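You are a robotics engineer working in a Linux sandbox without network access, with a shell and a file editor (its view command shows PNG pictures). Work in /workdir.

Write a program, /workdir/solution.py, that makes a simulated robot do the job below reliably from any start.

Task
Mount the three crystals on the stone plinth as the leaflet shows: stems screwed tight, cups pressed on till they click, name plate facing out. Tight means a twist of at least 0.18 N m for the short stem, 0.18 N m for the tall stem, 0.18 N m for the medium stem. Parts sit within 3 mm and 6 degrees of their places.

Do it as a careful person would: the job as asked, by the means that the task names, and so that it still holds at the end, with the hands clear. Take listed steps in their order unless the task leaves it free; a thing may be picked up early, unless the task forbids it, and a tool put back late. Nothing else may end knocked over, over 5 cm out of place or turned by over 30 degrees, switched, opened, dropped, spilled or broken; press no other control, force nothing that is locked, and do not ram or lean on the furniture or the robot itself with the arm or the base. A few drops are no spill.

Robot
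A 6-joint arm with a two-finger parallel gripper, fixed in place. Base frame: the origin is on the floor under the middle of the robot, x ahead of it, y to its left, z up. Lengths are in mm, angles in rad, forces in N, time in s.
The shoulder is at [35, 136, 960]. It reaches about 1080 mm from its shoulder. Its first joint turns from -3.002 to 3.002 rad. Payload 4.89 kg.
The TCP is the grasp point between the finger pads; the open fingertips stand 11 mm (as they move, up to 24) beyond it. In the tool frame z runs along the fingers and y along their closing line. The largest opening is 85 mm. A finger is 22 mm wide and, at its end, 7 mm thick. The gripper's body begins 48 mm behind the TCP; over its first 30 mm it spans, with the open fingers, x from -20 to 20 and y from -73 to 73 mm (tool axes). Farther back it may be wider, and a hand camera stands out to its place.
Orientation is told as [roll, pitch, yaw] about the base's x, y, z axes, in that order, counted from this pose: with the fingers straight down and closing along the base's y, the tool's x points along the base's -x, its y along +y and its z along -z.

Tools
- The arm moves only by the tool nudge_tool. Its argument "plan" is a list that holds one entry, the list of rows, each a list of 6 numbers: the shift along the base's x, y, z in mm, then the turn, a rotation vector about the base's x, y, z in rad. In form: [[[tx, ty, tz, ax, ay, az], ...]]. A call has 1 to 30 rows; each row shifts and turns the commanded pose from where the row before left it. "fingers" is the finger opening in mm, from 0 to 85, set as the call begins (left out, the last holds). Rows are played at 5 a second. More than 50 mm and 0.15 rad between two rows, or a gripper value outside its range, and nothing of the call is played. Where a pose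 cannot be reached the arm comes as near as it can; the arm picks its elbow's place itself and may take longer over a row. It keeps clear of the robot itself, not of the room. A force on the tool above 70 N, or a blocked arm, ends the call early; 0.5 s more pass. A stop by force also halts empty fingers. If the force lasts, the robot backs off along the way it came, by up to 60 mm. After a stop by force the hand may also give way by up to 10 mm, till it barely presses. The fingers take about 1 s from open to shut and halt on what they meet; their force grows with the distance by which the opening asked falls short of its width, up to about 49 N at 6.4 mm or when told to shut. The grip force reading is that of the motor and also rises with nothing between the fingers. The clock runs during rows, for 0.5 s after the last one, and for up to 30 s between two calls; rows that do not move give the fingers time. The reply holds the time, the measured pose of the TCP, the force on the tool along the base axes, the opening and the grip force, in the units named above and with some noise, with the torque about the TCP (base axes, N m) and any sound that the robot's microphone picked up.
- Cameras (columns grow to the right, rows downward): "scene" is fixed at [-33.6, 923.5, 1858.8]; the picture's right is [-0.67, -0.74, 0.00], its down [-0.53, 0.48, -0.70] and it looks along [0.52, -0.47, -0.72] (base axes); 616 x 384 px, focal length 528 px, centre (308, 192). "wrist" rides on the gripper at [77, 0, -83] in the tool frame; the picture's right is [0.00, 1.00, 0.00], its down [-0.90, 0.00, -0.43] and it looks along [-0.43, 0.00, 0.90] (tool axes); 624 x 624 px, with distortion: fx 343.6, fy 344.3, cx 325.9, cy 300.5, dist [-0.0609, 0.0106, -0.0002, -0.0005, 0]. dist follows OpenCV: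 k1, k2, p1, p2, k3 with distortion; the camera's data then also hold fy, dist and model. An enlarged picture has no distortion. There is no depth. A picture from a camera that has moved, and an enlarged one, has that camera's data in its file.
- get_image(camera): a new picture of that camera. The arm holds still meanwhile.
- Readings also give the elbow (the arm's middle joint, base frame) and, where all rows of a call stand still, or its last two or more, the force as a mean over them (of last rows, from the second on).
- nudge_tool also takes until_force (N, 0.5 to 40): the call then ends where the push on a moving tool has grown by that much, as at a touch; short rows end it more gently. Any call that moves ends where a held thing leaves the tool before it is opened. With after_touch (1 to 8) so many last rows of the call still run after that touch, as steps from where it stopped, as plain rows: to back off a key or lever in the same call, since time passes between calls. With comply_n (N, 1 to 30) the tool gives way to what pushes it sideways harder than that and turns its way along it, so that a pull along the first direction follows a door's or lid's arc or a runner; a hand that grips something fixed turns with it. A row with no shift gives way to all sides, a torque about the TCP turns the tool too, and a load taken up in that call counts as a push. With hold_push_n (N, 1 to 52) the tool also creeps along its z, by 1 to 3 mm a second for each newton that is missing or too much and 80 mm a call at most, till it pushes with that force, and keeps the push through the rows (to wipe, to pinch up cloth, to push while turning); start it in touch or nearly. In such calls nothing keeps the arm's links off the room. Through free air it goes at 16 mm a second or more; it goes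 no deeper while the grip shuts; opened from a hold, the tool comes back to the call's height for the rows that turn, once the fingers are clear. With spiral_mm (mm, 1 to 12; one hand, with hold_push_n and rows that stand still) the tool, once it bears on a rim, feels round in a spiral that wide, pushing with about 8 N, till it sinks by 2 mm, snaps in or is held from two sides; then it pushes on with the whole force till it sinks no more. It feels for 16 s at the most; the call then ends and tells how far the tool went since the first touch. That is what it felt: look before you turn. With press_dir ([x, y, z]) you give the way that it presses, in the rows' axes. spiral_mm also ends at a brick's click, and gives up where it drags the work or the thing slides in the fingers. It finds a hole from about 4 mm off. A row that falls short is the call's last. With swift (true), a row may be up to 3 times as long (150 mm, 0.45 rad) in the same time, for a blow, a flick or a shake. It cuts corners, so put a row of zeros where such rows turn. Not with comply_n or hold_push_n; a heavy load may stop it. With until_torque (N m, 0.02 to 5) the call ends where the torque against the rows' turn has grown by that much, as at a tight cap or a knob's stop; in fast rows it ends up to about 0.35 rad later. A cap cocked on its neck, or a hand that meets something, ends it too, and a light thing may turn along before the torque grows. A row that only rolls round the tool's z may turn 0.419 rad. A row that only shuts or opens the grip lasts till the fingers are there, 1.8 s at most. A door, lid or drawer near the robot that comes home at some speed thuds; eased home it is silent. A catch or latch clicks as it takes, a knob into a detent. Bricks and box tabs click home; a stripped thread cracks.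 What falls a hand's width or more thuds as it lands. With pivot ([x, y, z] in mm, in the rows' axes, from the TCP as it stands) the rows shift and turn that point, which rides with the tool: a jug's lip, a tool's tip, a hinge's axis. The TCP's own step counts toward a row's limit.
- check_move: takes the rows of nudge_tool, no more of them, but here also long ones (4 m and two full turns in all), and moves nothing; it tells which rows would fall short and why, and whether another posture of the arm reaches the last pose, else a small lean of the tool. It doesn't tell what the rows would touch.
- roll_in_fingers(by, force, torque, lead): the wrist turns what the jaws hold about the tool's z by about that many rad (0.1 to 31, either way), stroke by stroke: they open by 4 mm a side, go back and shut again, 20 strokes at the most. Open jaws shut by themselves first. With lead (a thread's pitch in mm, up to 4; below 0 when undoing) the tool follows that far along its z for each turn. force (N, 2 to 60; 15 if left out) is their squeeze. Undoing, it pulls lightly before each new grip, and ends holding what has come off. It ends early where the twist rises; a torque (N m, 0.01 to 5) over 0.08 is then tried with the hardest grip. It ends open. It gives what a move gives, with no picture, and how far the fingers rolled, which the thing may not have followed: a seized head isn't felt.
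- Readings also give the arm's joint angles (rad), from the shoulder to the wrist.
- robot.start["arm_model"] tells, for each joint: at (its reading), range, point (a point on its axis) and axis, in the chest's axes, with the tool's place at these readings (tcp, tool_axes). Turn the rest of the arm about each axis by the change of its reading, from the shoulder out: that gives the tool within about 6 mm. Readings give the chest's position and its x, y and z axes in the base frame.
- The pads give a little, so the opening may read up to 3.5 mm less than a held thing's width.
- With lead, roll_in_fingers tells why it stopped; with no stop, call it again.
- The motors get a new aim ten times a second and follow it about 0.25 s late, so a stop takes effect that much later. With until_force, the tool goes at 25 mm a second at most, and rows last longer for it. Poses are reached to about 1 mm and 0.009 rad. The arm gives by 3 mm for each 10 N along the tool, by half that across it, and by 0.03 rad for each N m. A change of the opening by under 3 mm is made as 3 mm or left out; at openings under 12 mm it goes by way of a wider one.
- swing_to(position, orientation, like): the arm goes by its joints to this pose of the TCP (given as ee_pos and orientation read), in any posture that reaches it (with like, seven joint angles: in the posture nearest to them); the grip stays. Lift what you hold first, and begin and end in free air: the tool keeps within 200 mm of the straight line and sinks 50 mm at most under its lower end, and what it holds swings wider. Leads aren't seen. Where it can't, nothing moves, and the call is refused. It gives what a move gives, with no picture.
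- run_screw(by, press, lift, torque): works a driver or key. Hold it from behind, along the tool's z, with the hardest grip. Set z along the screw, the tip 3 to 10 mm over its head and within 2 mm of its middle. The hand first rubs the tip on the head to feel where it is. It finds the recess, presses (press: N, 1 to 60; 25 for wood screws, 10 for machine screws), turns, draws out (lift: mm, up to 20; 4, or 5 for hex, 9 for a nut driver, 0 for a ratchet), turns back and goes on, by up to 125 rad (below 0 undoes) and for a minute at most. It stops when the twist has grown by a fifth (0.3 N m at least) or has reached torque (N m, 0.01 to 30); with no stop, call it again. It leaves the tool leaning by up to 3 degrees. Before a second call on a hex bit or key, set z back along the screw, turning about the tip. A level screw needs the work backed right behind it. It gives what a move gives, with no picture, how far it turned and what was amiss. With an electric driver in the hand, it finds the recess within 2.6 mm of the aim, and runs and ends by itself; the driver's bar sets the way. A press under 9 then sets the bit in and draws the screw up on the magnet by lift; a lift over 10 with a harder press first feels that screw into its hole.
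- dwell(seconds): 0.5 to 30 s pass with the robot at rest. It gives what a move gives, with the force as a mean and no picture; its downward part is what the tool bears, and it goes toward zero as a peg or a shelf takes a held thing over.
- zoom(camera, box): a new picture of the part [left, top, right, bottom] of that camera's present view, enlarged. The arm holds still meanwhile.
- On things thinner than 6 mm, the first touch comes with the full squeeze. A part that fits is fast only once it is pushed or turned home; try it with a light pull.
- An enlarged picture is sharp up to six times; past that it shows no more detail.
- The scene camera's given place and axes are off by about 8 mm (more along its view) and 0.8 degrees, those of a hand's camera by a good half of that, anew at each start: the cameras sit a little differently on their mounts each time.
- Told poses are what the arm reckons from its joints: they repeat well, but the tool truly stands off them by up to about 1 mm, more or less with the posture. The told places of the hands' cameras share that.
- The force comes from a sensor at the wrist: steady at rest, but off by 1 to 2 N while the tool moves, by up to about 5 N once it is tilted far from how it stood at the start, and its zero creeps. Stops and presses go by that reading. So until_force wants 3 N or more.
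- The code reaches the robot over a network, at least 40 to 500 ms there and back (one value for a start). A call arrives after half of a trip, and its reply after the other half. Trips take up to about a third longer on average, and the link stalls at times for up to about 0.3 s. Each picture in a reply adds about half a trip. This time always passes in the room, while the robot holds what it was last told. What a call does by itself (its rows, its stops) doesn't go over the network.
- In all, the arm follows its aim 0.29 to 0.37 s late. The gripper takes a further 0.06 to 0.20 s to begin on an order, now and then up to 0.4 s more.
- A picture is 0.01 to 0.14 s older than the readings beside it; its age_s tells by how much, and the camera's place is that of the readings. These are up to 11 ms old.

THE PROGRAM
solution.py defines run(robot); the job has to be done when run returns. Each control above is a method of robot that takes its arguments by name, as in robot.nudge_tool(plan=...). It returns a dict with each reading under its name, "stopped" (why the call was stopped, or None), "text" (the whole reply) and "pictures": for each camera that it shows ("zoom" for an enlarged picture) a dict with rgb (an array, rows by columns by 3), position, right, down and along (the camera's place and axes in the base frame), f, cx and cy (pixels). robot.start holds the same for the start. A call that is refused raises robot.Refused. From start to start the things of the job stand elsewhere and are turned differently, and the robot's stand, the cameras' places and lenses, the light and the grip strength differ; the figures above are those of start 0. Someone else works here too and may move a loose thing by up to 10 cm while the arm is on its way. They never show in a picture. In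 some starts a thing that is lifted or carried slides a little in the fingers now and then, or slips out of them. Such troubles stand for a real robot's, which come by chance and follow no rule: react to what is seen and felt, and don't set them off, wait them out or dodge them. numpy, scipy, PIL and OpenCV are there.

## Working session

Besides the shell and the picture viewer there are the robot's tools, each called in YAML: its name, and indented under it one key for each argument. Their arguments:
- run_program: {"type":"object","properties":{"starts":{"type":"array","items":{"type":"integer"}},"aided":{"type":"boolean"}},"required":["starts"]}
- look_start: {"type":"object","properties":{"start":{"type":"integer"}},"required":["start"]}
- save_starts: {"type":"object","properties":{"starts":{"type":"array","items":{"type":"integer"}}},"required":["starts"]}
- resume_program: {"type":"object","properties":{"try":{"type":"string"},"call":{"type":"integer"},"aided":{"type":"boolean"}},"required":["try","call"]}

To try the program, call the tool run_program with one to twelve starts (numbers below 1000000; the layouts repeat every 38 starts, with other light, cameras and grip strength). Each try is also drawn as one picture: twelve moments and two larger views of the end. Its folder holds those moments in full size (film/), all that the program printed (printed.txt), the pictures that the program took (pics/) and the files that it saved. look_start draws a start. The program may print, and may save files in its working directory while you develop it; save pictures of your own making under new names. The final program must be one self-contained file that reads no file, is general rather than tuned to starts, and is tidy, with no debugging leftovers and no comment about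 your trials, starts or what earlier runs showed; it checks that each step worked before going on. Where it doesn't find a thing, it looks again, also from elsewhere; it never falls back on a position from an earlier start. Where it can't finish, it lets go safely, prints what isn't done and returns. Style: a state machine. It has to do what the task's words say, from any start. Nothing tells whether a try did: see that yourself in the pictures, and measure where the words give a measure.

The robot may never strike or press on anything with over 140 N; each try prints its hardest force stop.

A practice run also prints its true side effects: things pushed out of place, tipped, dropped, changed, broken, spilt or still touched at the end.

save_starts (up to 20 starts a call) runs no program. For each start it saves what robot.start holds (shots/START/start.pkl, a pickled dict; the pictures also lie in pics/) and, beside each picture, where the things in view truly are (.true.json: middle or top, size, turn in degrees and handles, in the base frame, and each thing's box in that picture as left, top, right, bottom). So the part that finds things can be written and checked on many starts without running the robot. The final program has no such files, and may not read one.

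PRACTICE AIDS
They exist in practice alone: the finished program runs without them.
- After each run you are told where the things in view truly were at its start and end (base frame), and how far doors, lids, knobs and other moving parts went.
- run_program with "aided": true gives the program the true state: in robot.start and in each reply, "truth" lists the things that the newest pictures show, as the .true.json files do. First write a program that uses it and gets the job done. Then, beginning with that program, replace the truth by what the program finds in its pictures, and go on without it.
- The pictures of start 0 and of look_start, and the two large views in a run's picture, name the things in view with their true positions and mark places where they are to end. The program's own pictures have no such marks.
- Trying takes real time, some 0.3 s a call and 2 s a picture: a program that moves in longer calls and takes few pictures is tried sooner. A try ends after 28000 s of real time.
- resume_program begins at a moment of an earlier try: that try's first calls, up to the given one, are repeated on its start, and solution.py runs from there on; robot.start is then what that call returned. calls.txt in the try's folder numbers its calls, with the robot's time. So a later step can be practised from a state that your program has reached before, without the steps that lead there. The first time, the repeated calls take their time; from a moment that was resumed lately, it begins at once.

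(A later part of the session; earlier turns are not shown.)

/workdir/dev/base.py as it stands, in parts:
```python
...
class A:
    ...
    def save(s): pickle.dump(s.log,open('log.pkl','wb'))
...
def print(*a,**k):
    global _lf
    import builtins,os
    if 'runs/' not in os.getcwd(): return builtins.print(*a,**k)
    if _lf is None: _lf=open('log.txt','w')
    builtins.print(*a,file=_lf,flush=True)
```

run_program:
  starts: [1077,1078,1079,1080,1081,1082,1083,1084,1085,1086]

```text
start 1077: the program ran to its end; ended at 1688 s after 831 calls; force stops 0; side effects: none; picture: runs/068_start1077/film.png
truly, at the start (base frame, mm): stone plinth middle [418.0, -723.0, 764.0], turned 70.0 degrees; step plate middle [286.0, -630.0, 761.0], turned -132.0 degrees; name plate middle [204.0, -932.0, 765.0], turned -135.0 degrees; rose quartz ball middle [245.0, -527.0, 764.0], turned 164.0 degrees; amethyst point middle [327.0, -888.0, 778.0], turned 154.0 degrees; selenite tower middle [97.0, -725.0, 774.0], turned -106.0 degrees; short stem middle [640.0, -605.0, 753.0], turned -104.0 degrees; claw cup middle [543.0, -580.0, 767.0], turned -120.0 degrees; tall stem middle [615.0, -563.0, 759.0], turned -67.0 degrees; deep cup middle [436.0, -391.0, 756.0], turned -20.0 degrees; medium stem middle [362.0, -485.0, 753.0], turned 107.0 degrees; wide cup middle [704.0, -498.0, 750.0], turned 67.0 degrees; peg board middle [551.0, -514.0, 749.0], turned -130.0 degrees; plate rest middle [286.0, -630.0, 749.0], turned -132.0 degrees; blue plug middle [709.0, -349.0, 746.0], turned -135.0 degrees; blue lead middle [669.0, -258.0, 743.0]
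truly, at the end (base frame, mm): stone plinth middle [418.0, -723.0, 764.0], turned 70.0 degrees; step plate middle [406.0, -718.0, 776.0], turned 70.0 degrees; name plate middle [452.0, -736.0, 789.0], turned 70.0 degrees; rose quartz ball middle [377.0, -793.0, 864.0], turned 174.0 degrees; amethyst point middle [405.0, -719.0, 931.0], turned 159.0 degrees; selenite tower middle [433.0, -644.0, 897.0], turned -74.0 degrees; short stem middle [377.0, -793.0, 806.0], turned -20.0 degrees; claw cup middle [377.0, -793.0, 841.0], turned -140.0 degrees; tall stem middle [405.0, -718.0, 833.0], turned 19.0 degrees; deep cup middle [405.0, -718.0, 895.0], turned -53.0 degrees; medium stem middle [433.0, -643.0, 818.0], turned 111.0 degrees; wide cup middle [433.0, -643.0, 860.0], turned 15.0 degrees; peg board middle [551.0, -514.0, 749.0], turned -130.0 degrees; plate rest middle [287.0, -630.0, 749.0], turned -132.0 degrees; blue plug middle [709.0, -349.0, 746.0], turned -135.0 degrees; blue lead middle [669.0, -258.0, 743.0]
Setback: the step plate left the fingers.
Mounted: step plate.
Setback: the short stem is no longer where it was.
Setback: the short stem is not where it was.
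Mounted: short stem.
Mounted: tall stem.
Mounted: medium stem.
Mounted: claw cup.
Mounted: deep cup.
Mounted: wide cup.
Mounted: rose quartz ball.
Mounted: amethyst point.
Mounted: selenite tower.
Setback: the name plate left the fingers.
Mounted: name plate.
The crystal stand is complete.

start 1078: the program ran to its end; ended at 1420 s after 720 calls; force stops 0; side effects: none; picture: runs/068_start1078/film.png
truly, at the start (base frame, mm): stone plinth middle [920.0, 262.0, 764.0], turned -84.0 degrees; step plate middle [654.0, 182.0, 761.0], turned -76.0 degrees; name plate middle [956.0, 6.0, 765.0], turned -93.0 degrees; rose quartz ball middle [868.0, -113.0, 764.0], turned 41.0 degrees; amethyst point middle [791.0, -158.0, 778.0], turned -6.0 degrees; selenite tower middle [729.0, -74.0, 774.0], turned 114.0 degrees; short stem middle [622.0, 477.0, 753.0], turned 104.0 degrees; claw cup middle [766.0, 326.0, 757.0], turned -60.0 degrees; tall stem middle [608.0, 372.0, 750.0], turned 111.0 degrees; deep cup middle [691.0, 440.0, 766.0], turned 71.0 degrees; medium stem middle [645.0, 541.0, 753.0], turned -18.0 degrees; wide cup middle [731.0, 639.0, 750.0], turned -42.0 degrees; plate rest middle [654.0, 182.0, 749.0], turned -76.0 degrees
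truly, at the end (base frame, mm): stone plinth middle [920.0, 262.0, 764.0], turned -84.0 degrees; step plate middle [933.0, 263.0, 776.0], turned -84.0 degrees; name plate middle [884.0, 258.0, 789.0], turned -84.0 degrees; rose quartz ball middle [925.0, 343.0, 864.0], turned 62.0 degrees; amethyst point middle [933.0, 263.0, 931.0], turned 21.0 degrees; selenite tower middle [942.0, 184.0, 897.0], turned 136.0 degrees; short stem middle [925.0, 343.0, 806.0], turned 138.0 degrees; claw cup middle [925.0, 343.0, 841.0], turned -69.0 degrees; tall stem middle [934.0, 263.0, 833.0], turned -79.0 degrees; deep cup middle [934.0, 263.0, 895.0], turned 61.0 degrees; medium stem middle [942.0, 184.0, 818.0], turned 69.0 degrees; wide cup middle [942.0, 184.0, 860.0], turned -56.0 degrees; plate rest middle [654.0, 182.0, 749.0], turned -76.0 degrees
Mounted: step plate.
Mounted: short stem.
Mounted: tall stem.
Mounted: medium stem.
Mounted: claw cup.
Mounted: deep cup.
Mounted: wide cup.
Mounted: rose quartz ball.
Mounted: amethyst point.
Mounted: selenite tower.
Mounted: name plate.
The crystal stand is complete.

start 1079: the program ran to its end; ended at 1573 s after 857 calls; force stops 0; side effects: none; picture: runs/068_start1079/film.png
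truly, at the start (base frame, mm): stone plinth middle [722.0, 297.0, 764.0], turned -92.0 degrees; step plate middle [580.0, 290.0, 761.0], turned -67.0 degrees; name plate middle [794.0, -4.0, 765.0], turned -96.0 degrees; rose quartz ball middle [710.0, 115.0, 764.0], turned 13.0 degrees; amethyst point middle [580.0, 13.0, 778.0], turned 163.0 degrees; selenite tower middle [558.0, 93.0, 774.0], turned 49.0 degrees; short stem middle [816.0, 354.0, 753.0], turned -126.0 degrees; claw cup middle [836.0, 644.0, 757.0], turned 172.0 degrees; tall stem middle [857.0, 508.0, 753.0], turned 106.0 degrees; deep cup middle [693.0, 584.0, 766.0], turned -69.0 degrees; medium stem middle [545.0, 515.0, 753.0], turned -69.0 degrees; wide cup middle [622.0, 654.0, 750.0], turned 132.0 degrees
truly, at the end (base frame, mm): stone plinth middle [722.0, 296.0, 764.0], turned -92.0 degrees; step plate middle [736.0, 296.0, 776.0], turned -92.0 degrees; name plate middle [686.0, 298.0, 789.0], turned -92.0 degrees; rose quartz ball middle [739.0, 376.0, 864.0], turned 41.0 degrees; amethyst point middle [737.0, 296.0, 931.0], turned -167.0 degrees; selenite tower middle [734.0, 216.0, 897.0], turned 82.0 degrees; short stem middle [739.0, 376.0, 806.0], turned -141.0 degrees; claw cup middle [739.0, 376.0, 841.0], turned 180.0 degrees; tall stem middle [736.0, 296.0, 833.0], turned 164.0 degrees; deep cup middle [736.0, 296.0, 895.0], turned -85.0 degrees; medium stem middle [734.0, 216.0, 818.0], turned 166.0 degrees; wide cup middle [734.0, 216.0, 860.0], turned 145.0 degrees
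Mounted: step plate.
Setback: the short stem slid in the fingers.
Mounted: short stem.
Setback: the tall stem slid in the fingers.
Mounted: tall stem.
Mounted: medium stem.
Setback: the claw cup is no longer where it was.
Setback: the claw cup is not where it was.
Setback: the claw cup is not fast yet.
Mounted: claw cup.
Mounted: deep cup.
Mounted: wide cup.
Mounted: rose quartz ball.
Mounted: amethyst point.
Setback: the selenite tower left the fingers.
Mounted: selenite tower.
Mounted: name plate.
The crystal stand is complete.

start 1080: the program ran to its end; ended at 1683 s after 755 calls; force stops 0; side effects: none; picture: runs/068_start1080/film.png
truly, at the start (base frame, mm): stone plinth middle [783.0, 205.0, 764.0], turned -80.0 degrees; step plate middle [652.0, 233.0, 761.0], turned -80.0 degrees; name plate middle [741.0, -38.0, 765.0], turned -93.0 degrees; rose quartz ball middle [865.0, -111.0, 764.0], turned 168.0 degrees; amethyst point middle [704.0, -171.0, 778.0], turned -76.0 degrees; selenite tower middle [891.0, 188.0, 774.0], turned 1.0 degrees; short stem middle [631.0, 382.0, 753.0], turned 74.0 degrees; claw cup middle [768.0, 425.0, 767.0], turned 159.0 degrees; tall stem middle [875.0, 563.0, 754.0], turned 31.0 degrees; deep cup middle [670.0, 598.0, 756.0], turned -67.0 degrees; medium stem middle [569.0, 332.0, 753.0], turned 141.0 degrees; wide cup middle [930.0, 381.0, 750.0], turned -34.0 degrees
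truly, at the end (base frame, mm): stone plinth middle [783.0, 205.0, 764.0], turned -80.0 degrees; step plate middle [796.0, 208.0, 776.0], turned -80.0 degrees; name plate middle [747.0, 199.0, 789.0], turned -81.0 degrees; rose quartz ball middle [783.0, 286.0, 864.0], turned -168.0 degrees; amethyst point middle [796.0, 207.0, 931.0], turned -6.0 degrees; selenite tower middle [810.0, 128.0, 897.0], turned -34.0 degrees; short stem middle [783.0, 286.0, 806.0], turned 132.0 degrees; claw cup middle [783.0, 286.0, 841.0], turned 160.0 degrees; tall stem middle [796.0, 207.0, 833.0], turned -167.0 degrees; deep cup middle [796.0, 207.0, 895.0], turned -96.0 degrees; medium stem middle [810.0, 129.0, 818.0], turned 162.0 degrees; wide cup middle [810.0, 129.0, 860.0], turned -29.0 degrees
Mounted: step plate.
Mounted: short stem.
Mounted: tall stem.
Mounted: medium stem.
Setback: the claw cup is no longer where it was.
Setback: the claw cup is not where it was.
Mounted: claw cup.
Mounted: deep cup.
Setback: the wide cup is not fast yet.
Mounted: wide cup.
Mounted: rose quartz ball.
Mounted: amethyst point.
Mounted: selenite tower.
Mounted: name plate.
The crystal stand is complete.

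start 1081: the program ran to its end; ended at 1728 s after 725 calls; force stops 0; side effects: none; picture: runs/068_start1081/film.png
truly, at the start (base frame, mm): stone plinth middle [760.0, 62.0, 764.0], turned -100.0 degrees; step plate middle [640.0, 80.0, 761.0], turned -90.0 degrees; name plate middle [777.0, -250.0, 765.0], turned -122.0 degrees; rose quartz ball middle [597.0, -119.0, 764.0], turned 170.0 degrees; amethyst point middle [675.0, -242.0, 788.0], turned -167.0 degrees; selenite tower middle [862.0, -192.0, 774.0], turned -55.0 degrees; short stem middle [864.0, 285.0, 753.0], turned 7.0 degrees; claw cup middle [958.0, 378.0, 757.0], turned -116.0 degrees; tall stem middle [881.0, 214.0, 753.0], turned 76.0 degrees; deep cup middle [869.0, 65.0, 756.0], turned 180.0 degrees; medium stem middle [556.0, 115.0, 753.0], turned -131.0 degrees; wide cup middle [583.0, 330.0, 750.0], turned 178.0 degrees; crystal board middle [713.0, -210.0, 749.0], turned -122.0 degrees
truly, at the end (base frame, mm): stone plinth middle [759.0, 62.0, 764.0], turned -100.0 degrees; step plate middle [774.0, 59.0, 776.0], turned -100.0 degrees; name plate middle [724.0, 68.0, 789.0], turned -100.0 degrees; rose quartz ball middle [787.0, 138.0, 864.0], turned -155.0 degrees; amethyst point middle [773.0, 59.0, 931.0], turned -174.0 degrees; selenite tower middle [758.0, -19.0, 897.0], turned -35.0 degrees; tall stem middle [773.0, 59.0, 833.0], turned -154.0 degrees; deep cup middle [773.0, 59.0, 895.0], turned 176.0 degrees; medium stem middle [759.0, -19.0, 818.0], turned -74.0 degrees; wide cup middle [759.0, -19.0, 860.0], turned 134.0 degrees; crystal board middle [713.0, -210.0, 749.0], turned -122.0 degrees
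Mounted: step plate.
Mounted: short stem.
Mounted: tall stem.
Mounted: medium stem.
Mounted: claw cup.
Setback: the deep cup is no longer where it was.
Setback: the deep cup is not where it was.
Mounted: deep cup.
Mounted: wide cup.
Mounted: rose quartz ball.
Mounted: amethyst point.
Mounted: selenite tower.
Mounted: name plate.
The crystal stand is complete.

start 1082: the program ran to its end; ended at 1853 s after 833 calls; force stops 0; side effects: none; picture: runs/068_start1082/film.png
truly, at the start (base frame, mm): stone plinth middle [824.0, 211.0, 764.0], turned -92.0 degrees; step plate middle [672.0, 237.0, 761.0], turned -97.0 degrees; name plate middle [924.0, -68.0, 765.0], turned -91.0 degrees; rose quartz ball middle [670.0, -172.0, 764.0], turned -66.0 degrees; amethyst point middle [805.0, -181.0, 751.0], turned 176.0 degrees; selenite tower middle [694.0, 20.0, 774.0], turned 16.0 degrees; short stem middle [707.0, 384.0, 753.0], turned -92.0 degrees; claw cup middle [911.0, 473.0, 767.0], turned 81.0 degrees; tall stem middle [921.0, 276.0, 753.0], turned -138.0 degrees; deep cup middle [645.0, 534.0, 756.0], turned -86.0 degrees; medium stem middle [850.0, 559.0, 753.0], turned 88.0 degrees; wide cup middle [769.0, 610.0, 750.0], turned 175.0 degrees; plate rest middle [672.0, 237.0, 749.0], turned -97.0 degrees; crystal board middle [849.0, -67.0, 749.0], turned -91.0 degrees
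truly, at the end (base frame, mm): stone plinth middle [824.0, 211.0, 764.0], turned -92.0 degrees; step plate middle [838.0, 210.0, 776.0], turned -93.0 degrees; name plate middle [788.0, 212.0, 789.0], turned -92.0 degrees; rose quartz ball middle [841.0, 290.0, 864.0], turned -23.0 degrees; amethyst point middle [838.0, 211.0, 931.0], turned -107.0 degrees; selenite tower middle [834.0, 130.0, 897.0], turned 147.0 degrees; short stem middle [841.0, 290.0, 806.0], turned 179.0 degrees; claw cup middle [841.0, 290.0, 841.0], turned 36.0 degrees; tall stem middle [838.0, 210.0, 833.0], turned 123.0 degrees; deep cup middle [838.0, 210.0, 895.0], turned -112.0 degrees; medium stem middle [835.0, 131.0, 818.0], turned -160.0 degrees; wide cup middle [835.0, 131.0, 860.0], turned 133.0 degrees; plate rest middle [672.0, 237.0, 749.0], turned -97.0 degrees; crystal board middle [850.0, -67.0, 749.0], turned -91.0 degrees
Mounted: step plate.
Mounted: short stem.
Mounted: tall stem.
Mounted: medium stem.
Setback: the claw cup is not fast yet.
Mounted: claw cup.
Mounted: deep cup.
Mounted: wide cup.
Mounted: rose quartz ball.
Mounted: amethyst point.
Setback: the selenite tower left the fingers.
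Mounted: selenite tower.
Mounted: name plate.
The crystal stand is complete.

start 1083: the program ran to its end; ended at 1461 s after 701 calls; force stops 0; side effects: none; picture: runs/068_start1083/film.png
truly, at the start (base frame, mm): stone plinth middle [725.0, 153.0, 764.0], turned -114.0 degrees; step plate middle [556.0, 220.0, 761.0], turned -91.0 degrees; name plate middle [715.0, -75.0, 765.0], turned -90.0 degrees; rose quartz ball middle [511.0, 46.0, 764.0], turned 18.0 degrees; amethyst point middle [775.0, -148.0, 778.0], turned 99.0 degrees; selenite tower middle [479.0, -62.0, 774.0], turned -71.0 degrees; short stem middle [529.0, 449.0, 756.0], turned 175.0 degrees; claw cup middle [831.0, 362.0, 757.0], turned -87.0 degrees; tall stem middle [689.0, 491.0, 759.0], turned 5.0 degrees; deep cup middle [491.0, 354.0, 756.0], turned 8.0 degrees; medium stem middle [553.0, 540.0, 753.0], turned 70.0 degrees; wide cup middle [480.0, 284.0, 750.0], turned 157.0 degrees; plate rest middle [556.0, 220.0, 749.0], turned -91.0 degrees; peg board middle [638.0, 428.0, 749.0], turned -89.0 degrees
truly, at the end (base frame, mm): stone plinth middle [725.0, 154.0, 764.0], turned -114.0 degrees; step plate middle [738.0, 148.0, 776.0], turned -114.0 degrees; name plate middle [692.0, 168.0, 789.0], turned -114.0 degrees; rose quartz ball middle [770.0, 221.0, 864.0], turned 38.0 degrees; amethyst point middle [738.0, 148.0, 931.0], turned 127.0 degrees; selenite tower middle [705.0, 75.0, 897.0], turned -40.0 degrees; short stem middle [770.0, 221.0, 806.0], turned 162.0 degrees; claw cup middle [770.0, 221.0, 841.0], turned -54.0 degrees; tall stem middle [738.0, 148.0, 833.0], turned -162.0 degrees; deep cup middle [738.0, 148.0, 895.0],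 turned -16.0 degrees; medium stem middle [705.0, 75.0, 818.0], turned 79.0 degrees; wide cup middle [705.0, 75.0, 860.0], turned 155.0 degrees; plate rest middle [557.0, 220.0, 749.0], turned -91.0 degrees; peg board middle [638.0, 428.0, 749.0], turned -89.0 degrees
Mounted: step plate.
Mounted: short stem.
Mounted: tall stem.
Mounted: medium stem.
Mounted: claw cup.
Mounted: deep cup.
Mounted: wide cup.
Mounted: rose quartz ball.
Mounted: amethyst point.
Mounted: selenite tower.
Mounted: name plate.
The crystal stand is complete.

start 1084: the program ran to its end; ended at 1670 s after 771 calls; force stops 0; side effects: none; picture: runs/068_start1084/film.png
truly, at the start (base frame, mm): stone plinth middle [760.0, 197.0, 764.0], turned -70.0 degrees; step plate middle [573.0, 271.0, 761.0], turned -98.0 degrees; name plate middle [765.0, -25.0, 765.0], turned -90.0 degrees; rose quartz ball middle [579.0, -161.0, 764.0], turned -93.0 degrees; amethyst point middle [511.0, 38.0, 778.0], turned 180.0 degrees; selenite tower middle [865.0, -130.0, 774.0], turned -20.0 degrees; short stem middle [549.0, 525.0, 753.0], turned 168.0 degrees; claw cup middle [581.0, 645.0, 757.0], turned -136.0 degrees; tall stem middle [781.0, 606.0, 753.0], turned -39.0 degrees; deep cup middle [715.0, 433.0, 766.0], turned -74.0 degrees; medium stem middle [702.0, 370.0, 753.0], turned -113.0 degrees; wide cup middle [803.0, 474.0, 753.0], turned 39.0 degrees
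truly, at the end (base frame, mm): stone plinth middle [760.0, 197.0, 764.0], turned -70.0 degrees; step plate middle [773.0, 201.0, 776.0], turned -70.0 degrees; name plate middle [726.0, 184.0, 789.0], turned -70.0 degrees; rose quartz ball middle [746.0, 277.0, 864.0], turned -59.0 degrees; amethyst point middle [773.0, 201.0, 931.0], turned -175.0 degrees; selenite tower middle [800.0, 126.0, 897.0], turned 1.0 degrees; short stem middle [746.0, 277.0, 806.0], turned -138.0 degrees; tall stem middle [773.0, 202.0, 833.0], turned 160.0 degrees; deep cup middle [773.0, 202.0, 895.0], turned -94.0 degrees; medium stem middle [800.0, 126.0, 818.0], turned -180.0 degrees; wide cup middle [800.0, 126.0, 860.0], turned -15.0 degrees
Mounted: step plate.
Mounted: short stem.
Setback: the tall stem slid in the fingers.
Setback: the tall stem slid in the fingers.
Mounted: tall stem.
Mounted: medium stem.
Mounted: claw cup.
Mounted: deep cup.
Setback: the wide cup is no longer where it was.
Setback: the wide cup is not where it was.
Mounted: wide cup.
Setback: the rose quartz ball slid in the fingers.
Mounted: rose quartz ball.
Mounted: amethyst point.
Mounted: selenite tower.
Mounted: name plate.
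The crystal stand is complete.

start 1085: the program ran to its end; ended at 1950 s after 915 calls; force stops 0; side effects: none; picture: runs/068_start1085/film.png
truly, at the start (base frame, mm): stone plinth middle [712.0, -363.0, 764.0], turned -130.0 degrees; step plate middle [627.0, -230.0, 761.0], turned -143.0 degrees; name plate middle [617.0, -596.0, 765.0], turned -109.0 degrees; rose quartz ball middle [424.0, -448.0, 764.0], turned -29.0 degrees; amethyst point middle [796.0, -460.0, 778.0], turned -140.0 degrees; selenite tower middle [752.0, -544.0, 774.0], turned 120.0 degrees; short stem middle [913.0, -285.0, 753.0], turned 19.0 degrees; claw cup middle [1043.0, -290.0, 757.0], turned 164.0 degrees; tall stem middle [880.0, -386.0, 753.0], turned 51.0 degrees; deep cup middle [1065.0, -78.0, 756.0], turned 174.0 degrees; medium stem middle [930.0, -157.0, 760.0], turned -23.0 degrees; wide cup middle [843.0, -49.0, 760.0], turned 106.0 degrees; plate rest middle [627.0, -230.0, 749.0], turned -143.0 degrees; crystal board middle [546.0, -572.0, 749.0], turned -109.0 degrees
truly, at the end (base frame, mm): stone plinth middle [711.0, -363.0, 764.0], turned -130.0 degrees; step plate middle [722.0, -372.0, 776.0], turned -130.0 degrees; name plate middle [684.0, -339.0, 789.0], turned -131.0 degrees; rose quartz ball middle [774.0, -311.0, 864.0], turned 6.0 degrees; amethyst point middle [722.0, -372.0, 931.0], turned -145.0 degrees; selenite tower middle [670.0, -433.0, 897.0], turned 115.0 degrees; short stem middle [774.0, -311.0, 806.0], turned 79.0 degrees; claw cup middle [774.0, -311.0, 841.0], turned 79.0 degrees; tall stem middle [722.0, -372.0, 833.0], turned 173.0 degrees; deep cup middle [722.0, -372.0, 895.0], turned 150.0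 degrees; medium stem middle [670.0, -433.0, 818.0], turned -15.0 degrees; wide cup middle [670.0, -433.0, 860.0], turned -155.0 degrees; plate rest middle [627.0, -230.0, 749.0], turned -143.0 degrees; crystal board middle [546.0, -572.0, 749.0], turned -109.0 degrees
Mounted: step plate.
Setback: the short stem left the fingers.
Mounted: short stem.
Mounted: tall stem.
Mounted: medium stem.
Mounted: claw cup.
Mounted: deep cup.
Setback: the wide cup left the fingers.
Setback: the wide cup left the fingers.
Setback: the wide cup left the fingers.
Setback: the arm was held up on its way (None).
Mounted: wide cup.
Mounted: rose quartz ball.
Mounted: amethyst point.
Mounted: selenite tower.
Mounted: name plate.
The crystal stand is complete.

start 1086: the program ran to its end; ended at 1429 s after 705 calls; force stops 0; side effects: none; picture: runs/068_start1086/film.png
truly, at the start (base frame, mm): stone plinth middle [728.0, 273.0, 764.0], turned -81.0 degrees; step plate middle [551.0, 265.0, 761.0], turned -80.0 degrees; name plate middle [798.0, 44.0, 765.0], turned -91.0 degrees; rose quartz ball middle [755.0, -101.0, 764.0], turned -56.0 degrees; amethyst point middle [566.0, -117.0, 778.0], turned -145.0 degrees; selenite tower middle [862.0, 240.0, 774.0], turned -69.0 degrees; short stem middle [658.0, 572.0, 763.0], turned -69.0 degrees; claw cup middle [887.0, 570.0, 757.0], turned -100.0 degrees; tall stem middle [751.0, 417.0, 754.0], turned 93.0 degrees; deep cup middle [670.0, 671.0, 756.0], turned -15.0 degrees; medium stem middle [536.0, 430.0, 753.0], turned -116.0 degrees; wide cup middle [616.0, 432.0, 750.0], turned -3.0 degrees
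truly, at the end (base frame, mm): stone plinth middle [728.0, 273.0, 764.0], turned -82.0 degrees; step plate middle [742.0, 275.0, 776.0], turned -82.0 degrees; name plate middle [693.0, 268.0, 789.0], turned -82.0 degrees; rose quartz ball middle [730.0, 354.0, 864.0], turned -17.0 degrees; amethyst point middle [741.0, 275.0, 931.0], turned -95.0 degrees; selenite tower middle [753.0, 195.0, 897.0], turned -67.0 degrees; short stem middle [730.0, 354.0, 806.0], turned 25.0 degrees; claw cup middle [730.0, 354.0, 841.0], turned -115.0 degrees; tall stem middle [742.0, 275.0, 833.0], turned 158.0 degrees; deep cup middle [742.0, 275.0, 895.0], turned -56.0 degrees; medium stem middle [753.0, 196.0, 818.0], turned 162.0 degrees; wide cup middle [753.0, 196.0, 860.0], turned -16.0 degrees
Mounted: step plate.
Mounted: short stem.
Mounted: tall stem.
Mounted: medium stem.
Setback: the claw cup is not fast yet.
Mounted: claw cup.
Mounted: deep cup.
Mounted: wide cup.
Mounted: rose quartz ball.
Mounted: amethyst point.
Mounted: selenite tower.
Mounted: name plate.
The crystal stand is complete.
```

View /workdir/runs/068_start1081/film.png

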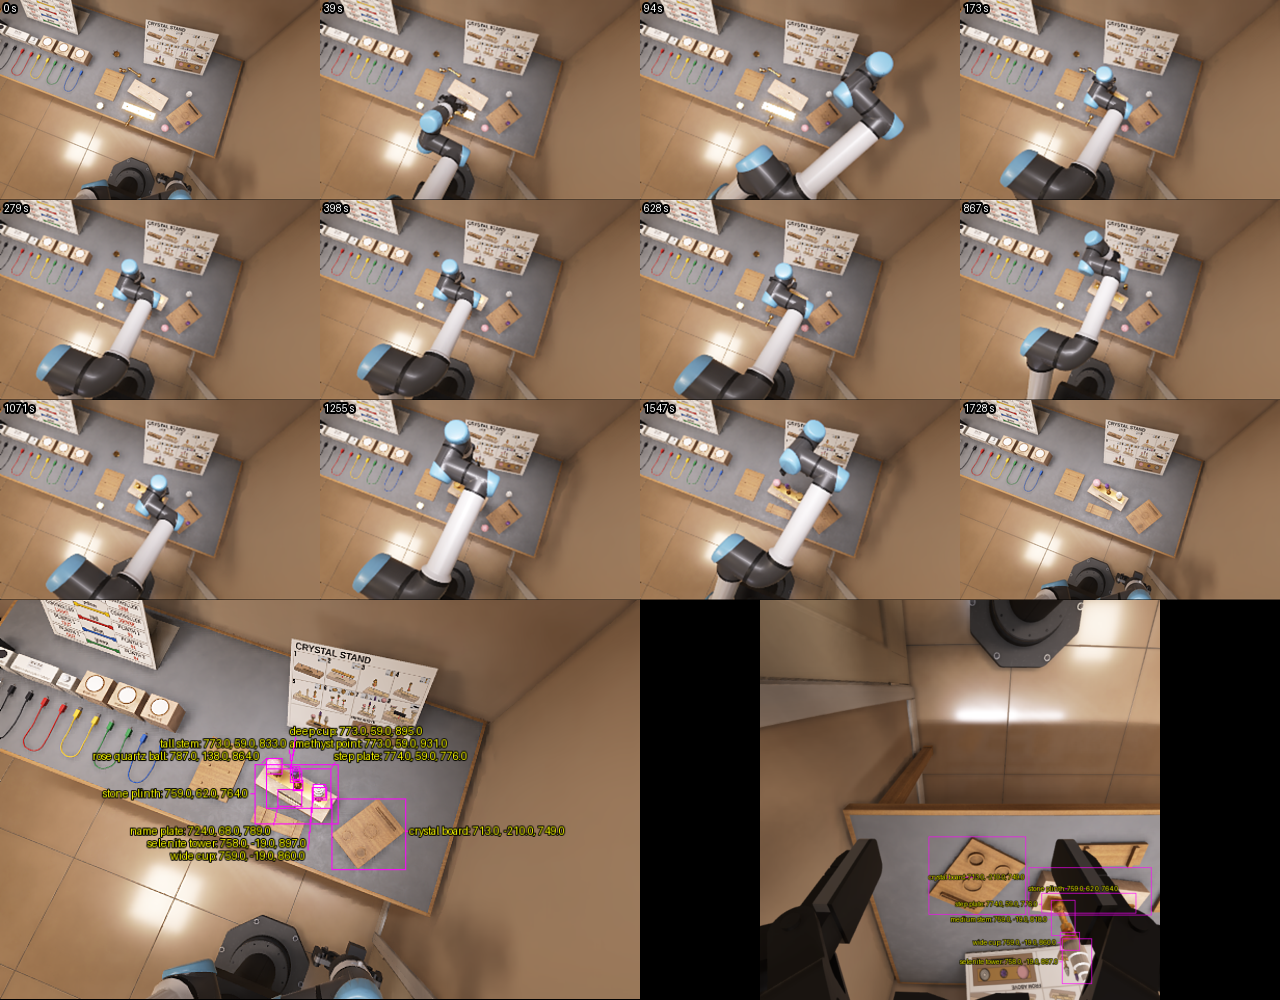

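View /workdir/runs/068_start1085/film.png

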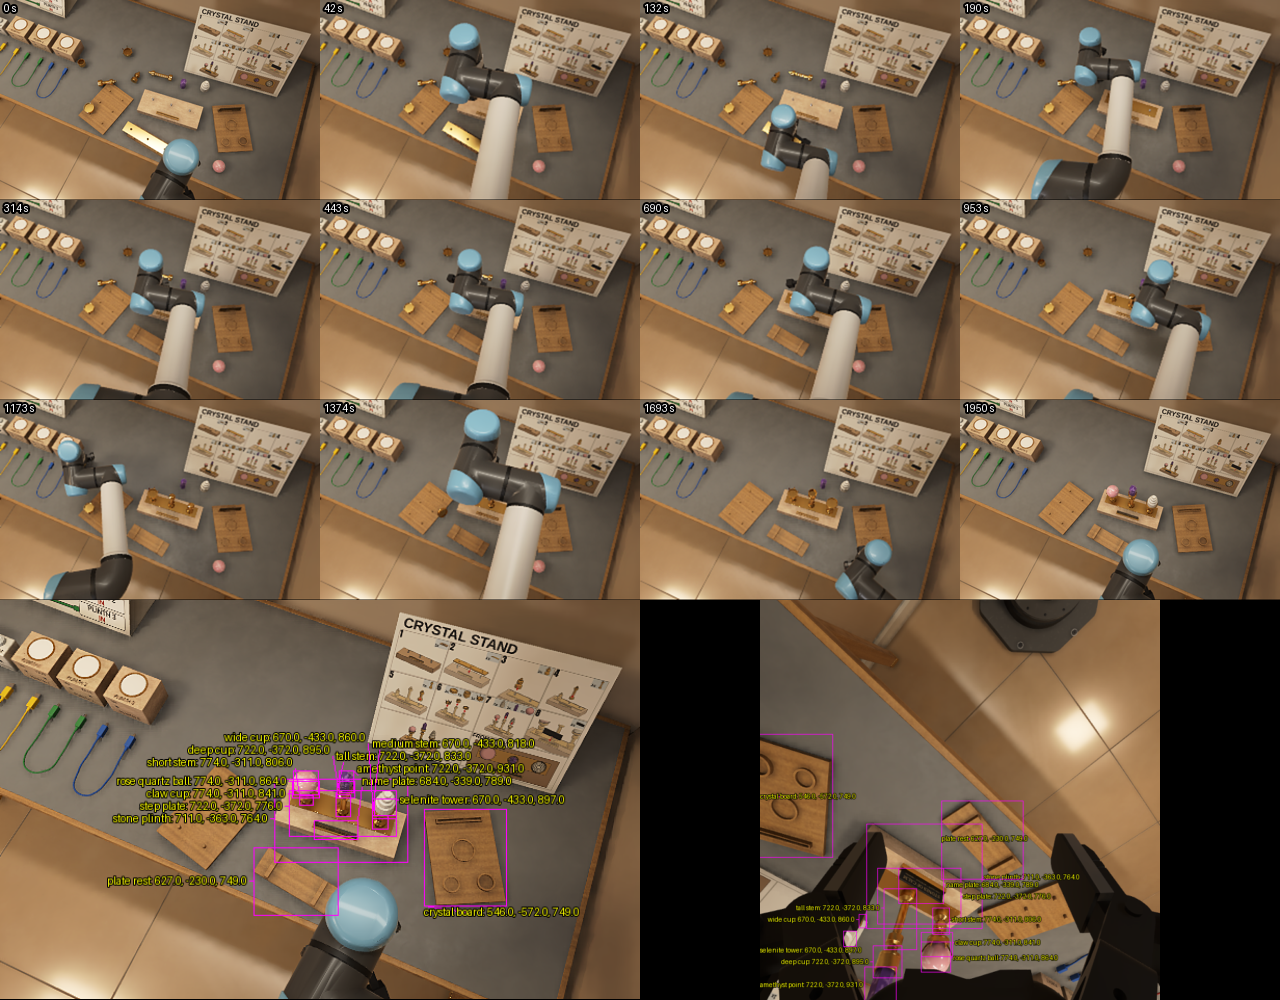

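```bash
cd /workdir && ls runs/068_start1085 | head; head -c 900 runs/068_start1085/calls.txt; echo; grep -n -B14 -A6 "held up on its way" solution.py | head -80; grep -n -i -E "short|block|stopp|thud" runs/068_start1085/calls.txt | cut -c1-220 | head -30
```

```text
calls.txt
film
film.png
pics
printed.txt
solution.py
1 3.0 s nudge_tool
2 3.3 s zoom
3 5.8 s nudge_tool
4 6.1 s zoom
5 8.6 s nudge_tool
6 8.9 s zoom
7 11.1 s nudge_tool
8 11.4 s zoom
9 14.3 s nudge_tool
10 14.6 s zoom
11 19.2 s nudge_tool
12 19.5 s zoom
13 23.7 s nudge_tool
14 24.0 s zoom
15 27.9 s nudge_tool
16 28.2 s zoom
17 34.0 s nudge_tool
18 34.3 s zoom
19 37.2 s nudge_tool
20 37.5 s zoom
21 41.5 s nudge_tool
22 41.8 s zoom
23 45.2 s nudge_tool
24 45.5 s zoom
25 52.3 s nudge_tool
26 52.7 s zoom
27 53.1 s zoom
28 55.6 s nudge_tool
29 55.9 s zoom
30 56.3 s zoom
31 58.7 s nudge_tool
32 59.0 s zoom
33 59.5 s zoom
34 62.8 s nudge_tool
35 63.1 s zoom
36 63.6 s zoom
37 65.8 s nudge_tool
38 66.1 s zoom
39 66.5 s zoom
40 69.7 s nudge_tool
41 70.0 s zoom
42 70.3 s zoom
43 72.8 s nudge_tool
44 73.1 s zoom
45 73.5 s zoom
46 75.8 s nudge_tool
47 76.1 s zoom
48 76.6 s zoom
49 78.8 s nudge_tool
50 79.1 s zoom
51 79.5 s zoom
52 81.8 s nudge_tool
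53 
1268-                for pose in up + across + down[:-1] + [goal]:
1269-                    if np.linalg.norm(pose.at(100 * np.eye(3)) - way[-1].at(100 * np.eye(3))) > 0.05:
1270-                        way += steps_between(way[-1], pose, 49, 0.148)
1271-                return way[1:]
1272-        raise Trouble("there is no clear way")
1273-
1274-    def travel(self, goal, opening=None):
1275-        """Goes to the goal through free air. Empty fingers take the opening as soon as there is room for it."""
1276-        change = not self.held and opening is not None and abs(opening - self.gap) > 1
1277-        if change and self.room(self.scene.obstacles(), self.aim, opening, spare=0) > 15:
1278-            self.fingers(opening)
1279-        stopped = self.play(self.route(goal, round(self.gap)), rest=1)
1280-        if stopped or np.linalg.norm(self.tool.p - goal.p) > 12:
1281-            self.aim = self.tool
1282:            raise Trouble(f"the arm was held up on its way ({stopped})")
1283-        if change and abs(opening - self.gap) > 1.5:
1284-            self.fingers(opening)
1285-
1286-    def back_off(self):
1287-        """Rises out of any touch, as far as the arm reaches and nothing is above."""
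1288-        obstacles = self.scene.obstacles((self.held,))
```

```bash
cd /workdir && python - <<'E'
import glob
from PIL import Image
rows=[]
for s in (1081,1084):
    f=sorted(glob.glob(f'runs/068_start{s}/pics/*.png')+glob.glob(f'runs/068_start{s}/pics/*.jpg'))
    print(s,len(f),f[-4:])
    rows.append(f[-4:])
W=380
im=Image.new('RGB',(4*W,2*W))
for r,fs in enumerate(rows):
    for c,p in enumerate(fs):
        im.paste(Image.open(p).convert('RGB').resize((W,W)),(c*W,r*W))
im.save('dev/last_068.png')
E
cmp solution.py dev/final_065.py && cmp solution.py runs/068_start1086/solution.py && echo unchanged
echo drops in last ten: $(cat runs/068_start*/printed.txt | grep -c "left the fingers") in $(grep -l "left the fingers" runs/068_start*/printed.txt | wc -l)
F=$(for d in runs/06[5-8]_start*; do cmp -s $d/solution.py solution.py && echo $d/printed.txt; done)
echo tries $(echo "$F" | wc -l) complete $(grep -l "is complete" $F | wc -l) drops $(cat $F | grep -c "left the fingers") in $(grep -l "left the fingers" $F | wc -l)
cat $F | grep Setback | sed -E 's/the (short|tall|medium) stem/STEM/; s/the (claw|deep|wide) cup/CUP/; s/the (rose quartz ball|amethyst point|selenite tower)/CRYSTAL/' | sort | uniq -c | sort -rn
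```

```text
1081 199 ['runs/068_start1081/pics/778_zoom.png', 'runs/068_start1081/pics/780_zoom.png', 'runs/068_start1081/pics/783_zoom.png', 'runs/068_start1081/pics/785_zoom.png']
1084 220 ['runs/068_start1084/pics/822_zoom.png', 'runs/068_start1084/pics/824_zoom.png', 'runs/068_start1084/pics/826_zoom.png', 'runs/068_start1084/pics/828_zoom.png']
unchanged
drops in last ten: 8 in 4
tries 38 complete 38 drops 24 in 15
     12 Setback: CUP is not where it was.
     10 Setback: CUP is no longer where it was.
      9 Setback: STEM slid in the fingers.
      9 Setback: CUP is not fast yet.
      8 Setback: CRYSTAL left the fingers.
      6 Setback: CUP left the fingers.
      5 Setback: STEM left the fingers.
      4 Setback: the step plate left the fingers.
      4 Setback: STEM is not where it was.
      4 Setback: STEM is no longer where it was.
      3 Setback: the arm was held up on its way (None).
      2 Setback: the step plate slid in the fingers.
      2 Setback: CRYSTAL slid in the fingers.
      1 Setback: the step plate had to be pushed clear.
      1 Setback: the name plate left the fingers.
      1 Setback: the name plate is no longer where it was.
      1 Setback: CUP slid in the fingers.
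```

View /workdir/dev/last_068.png

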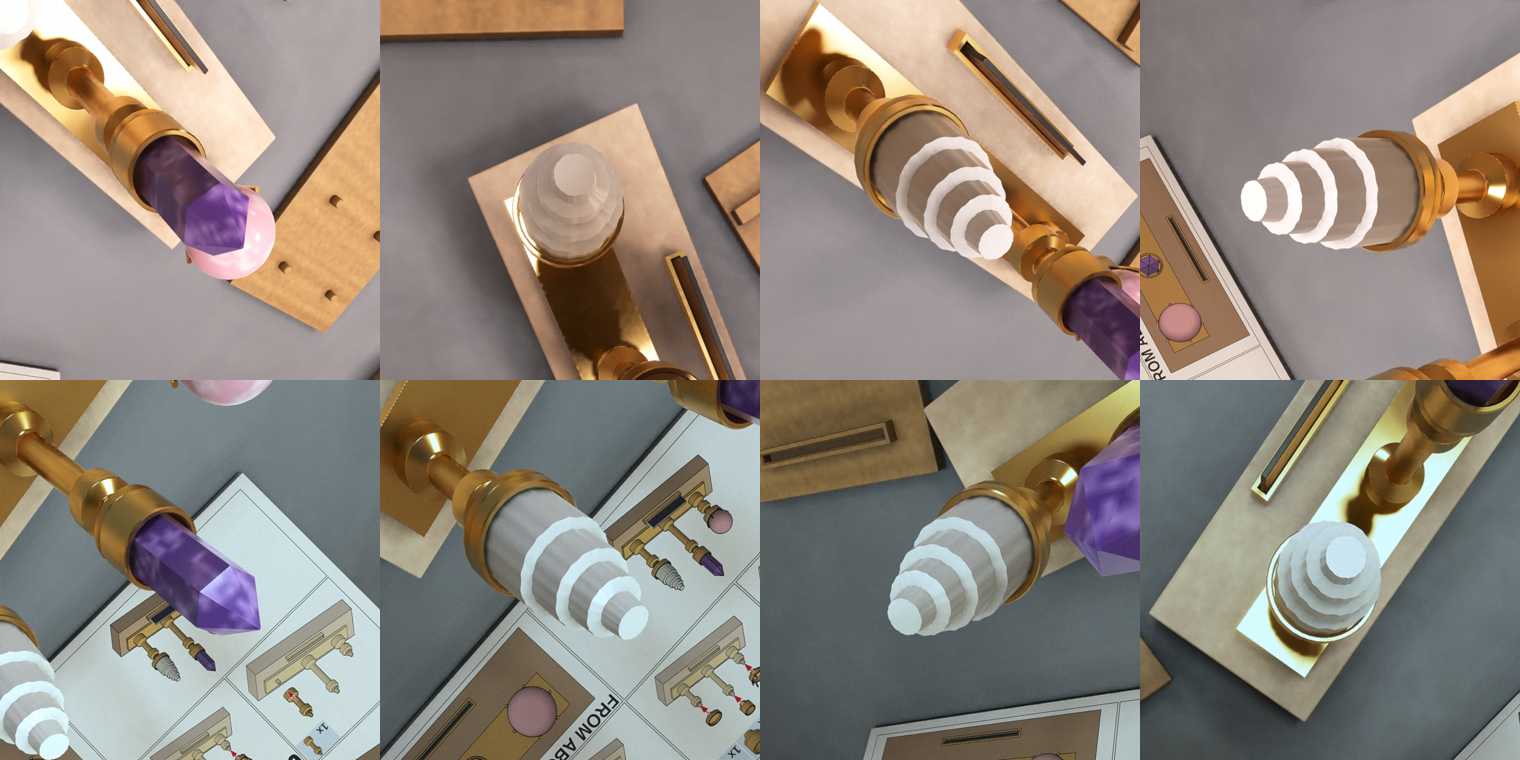

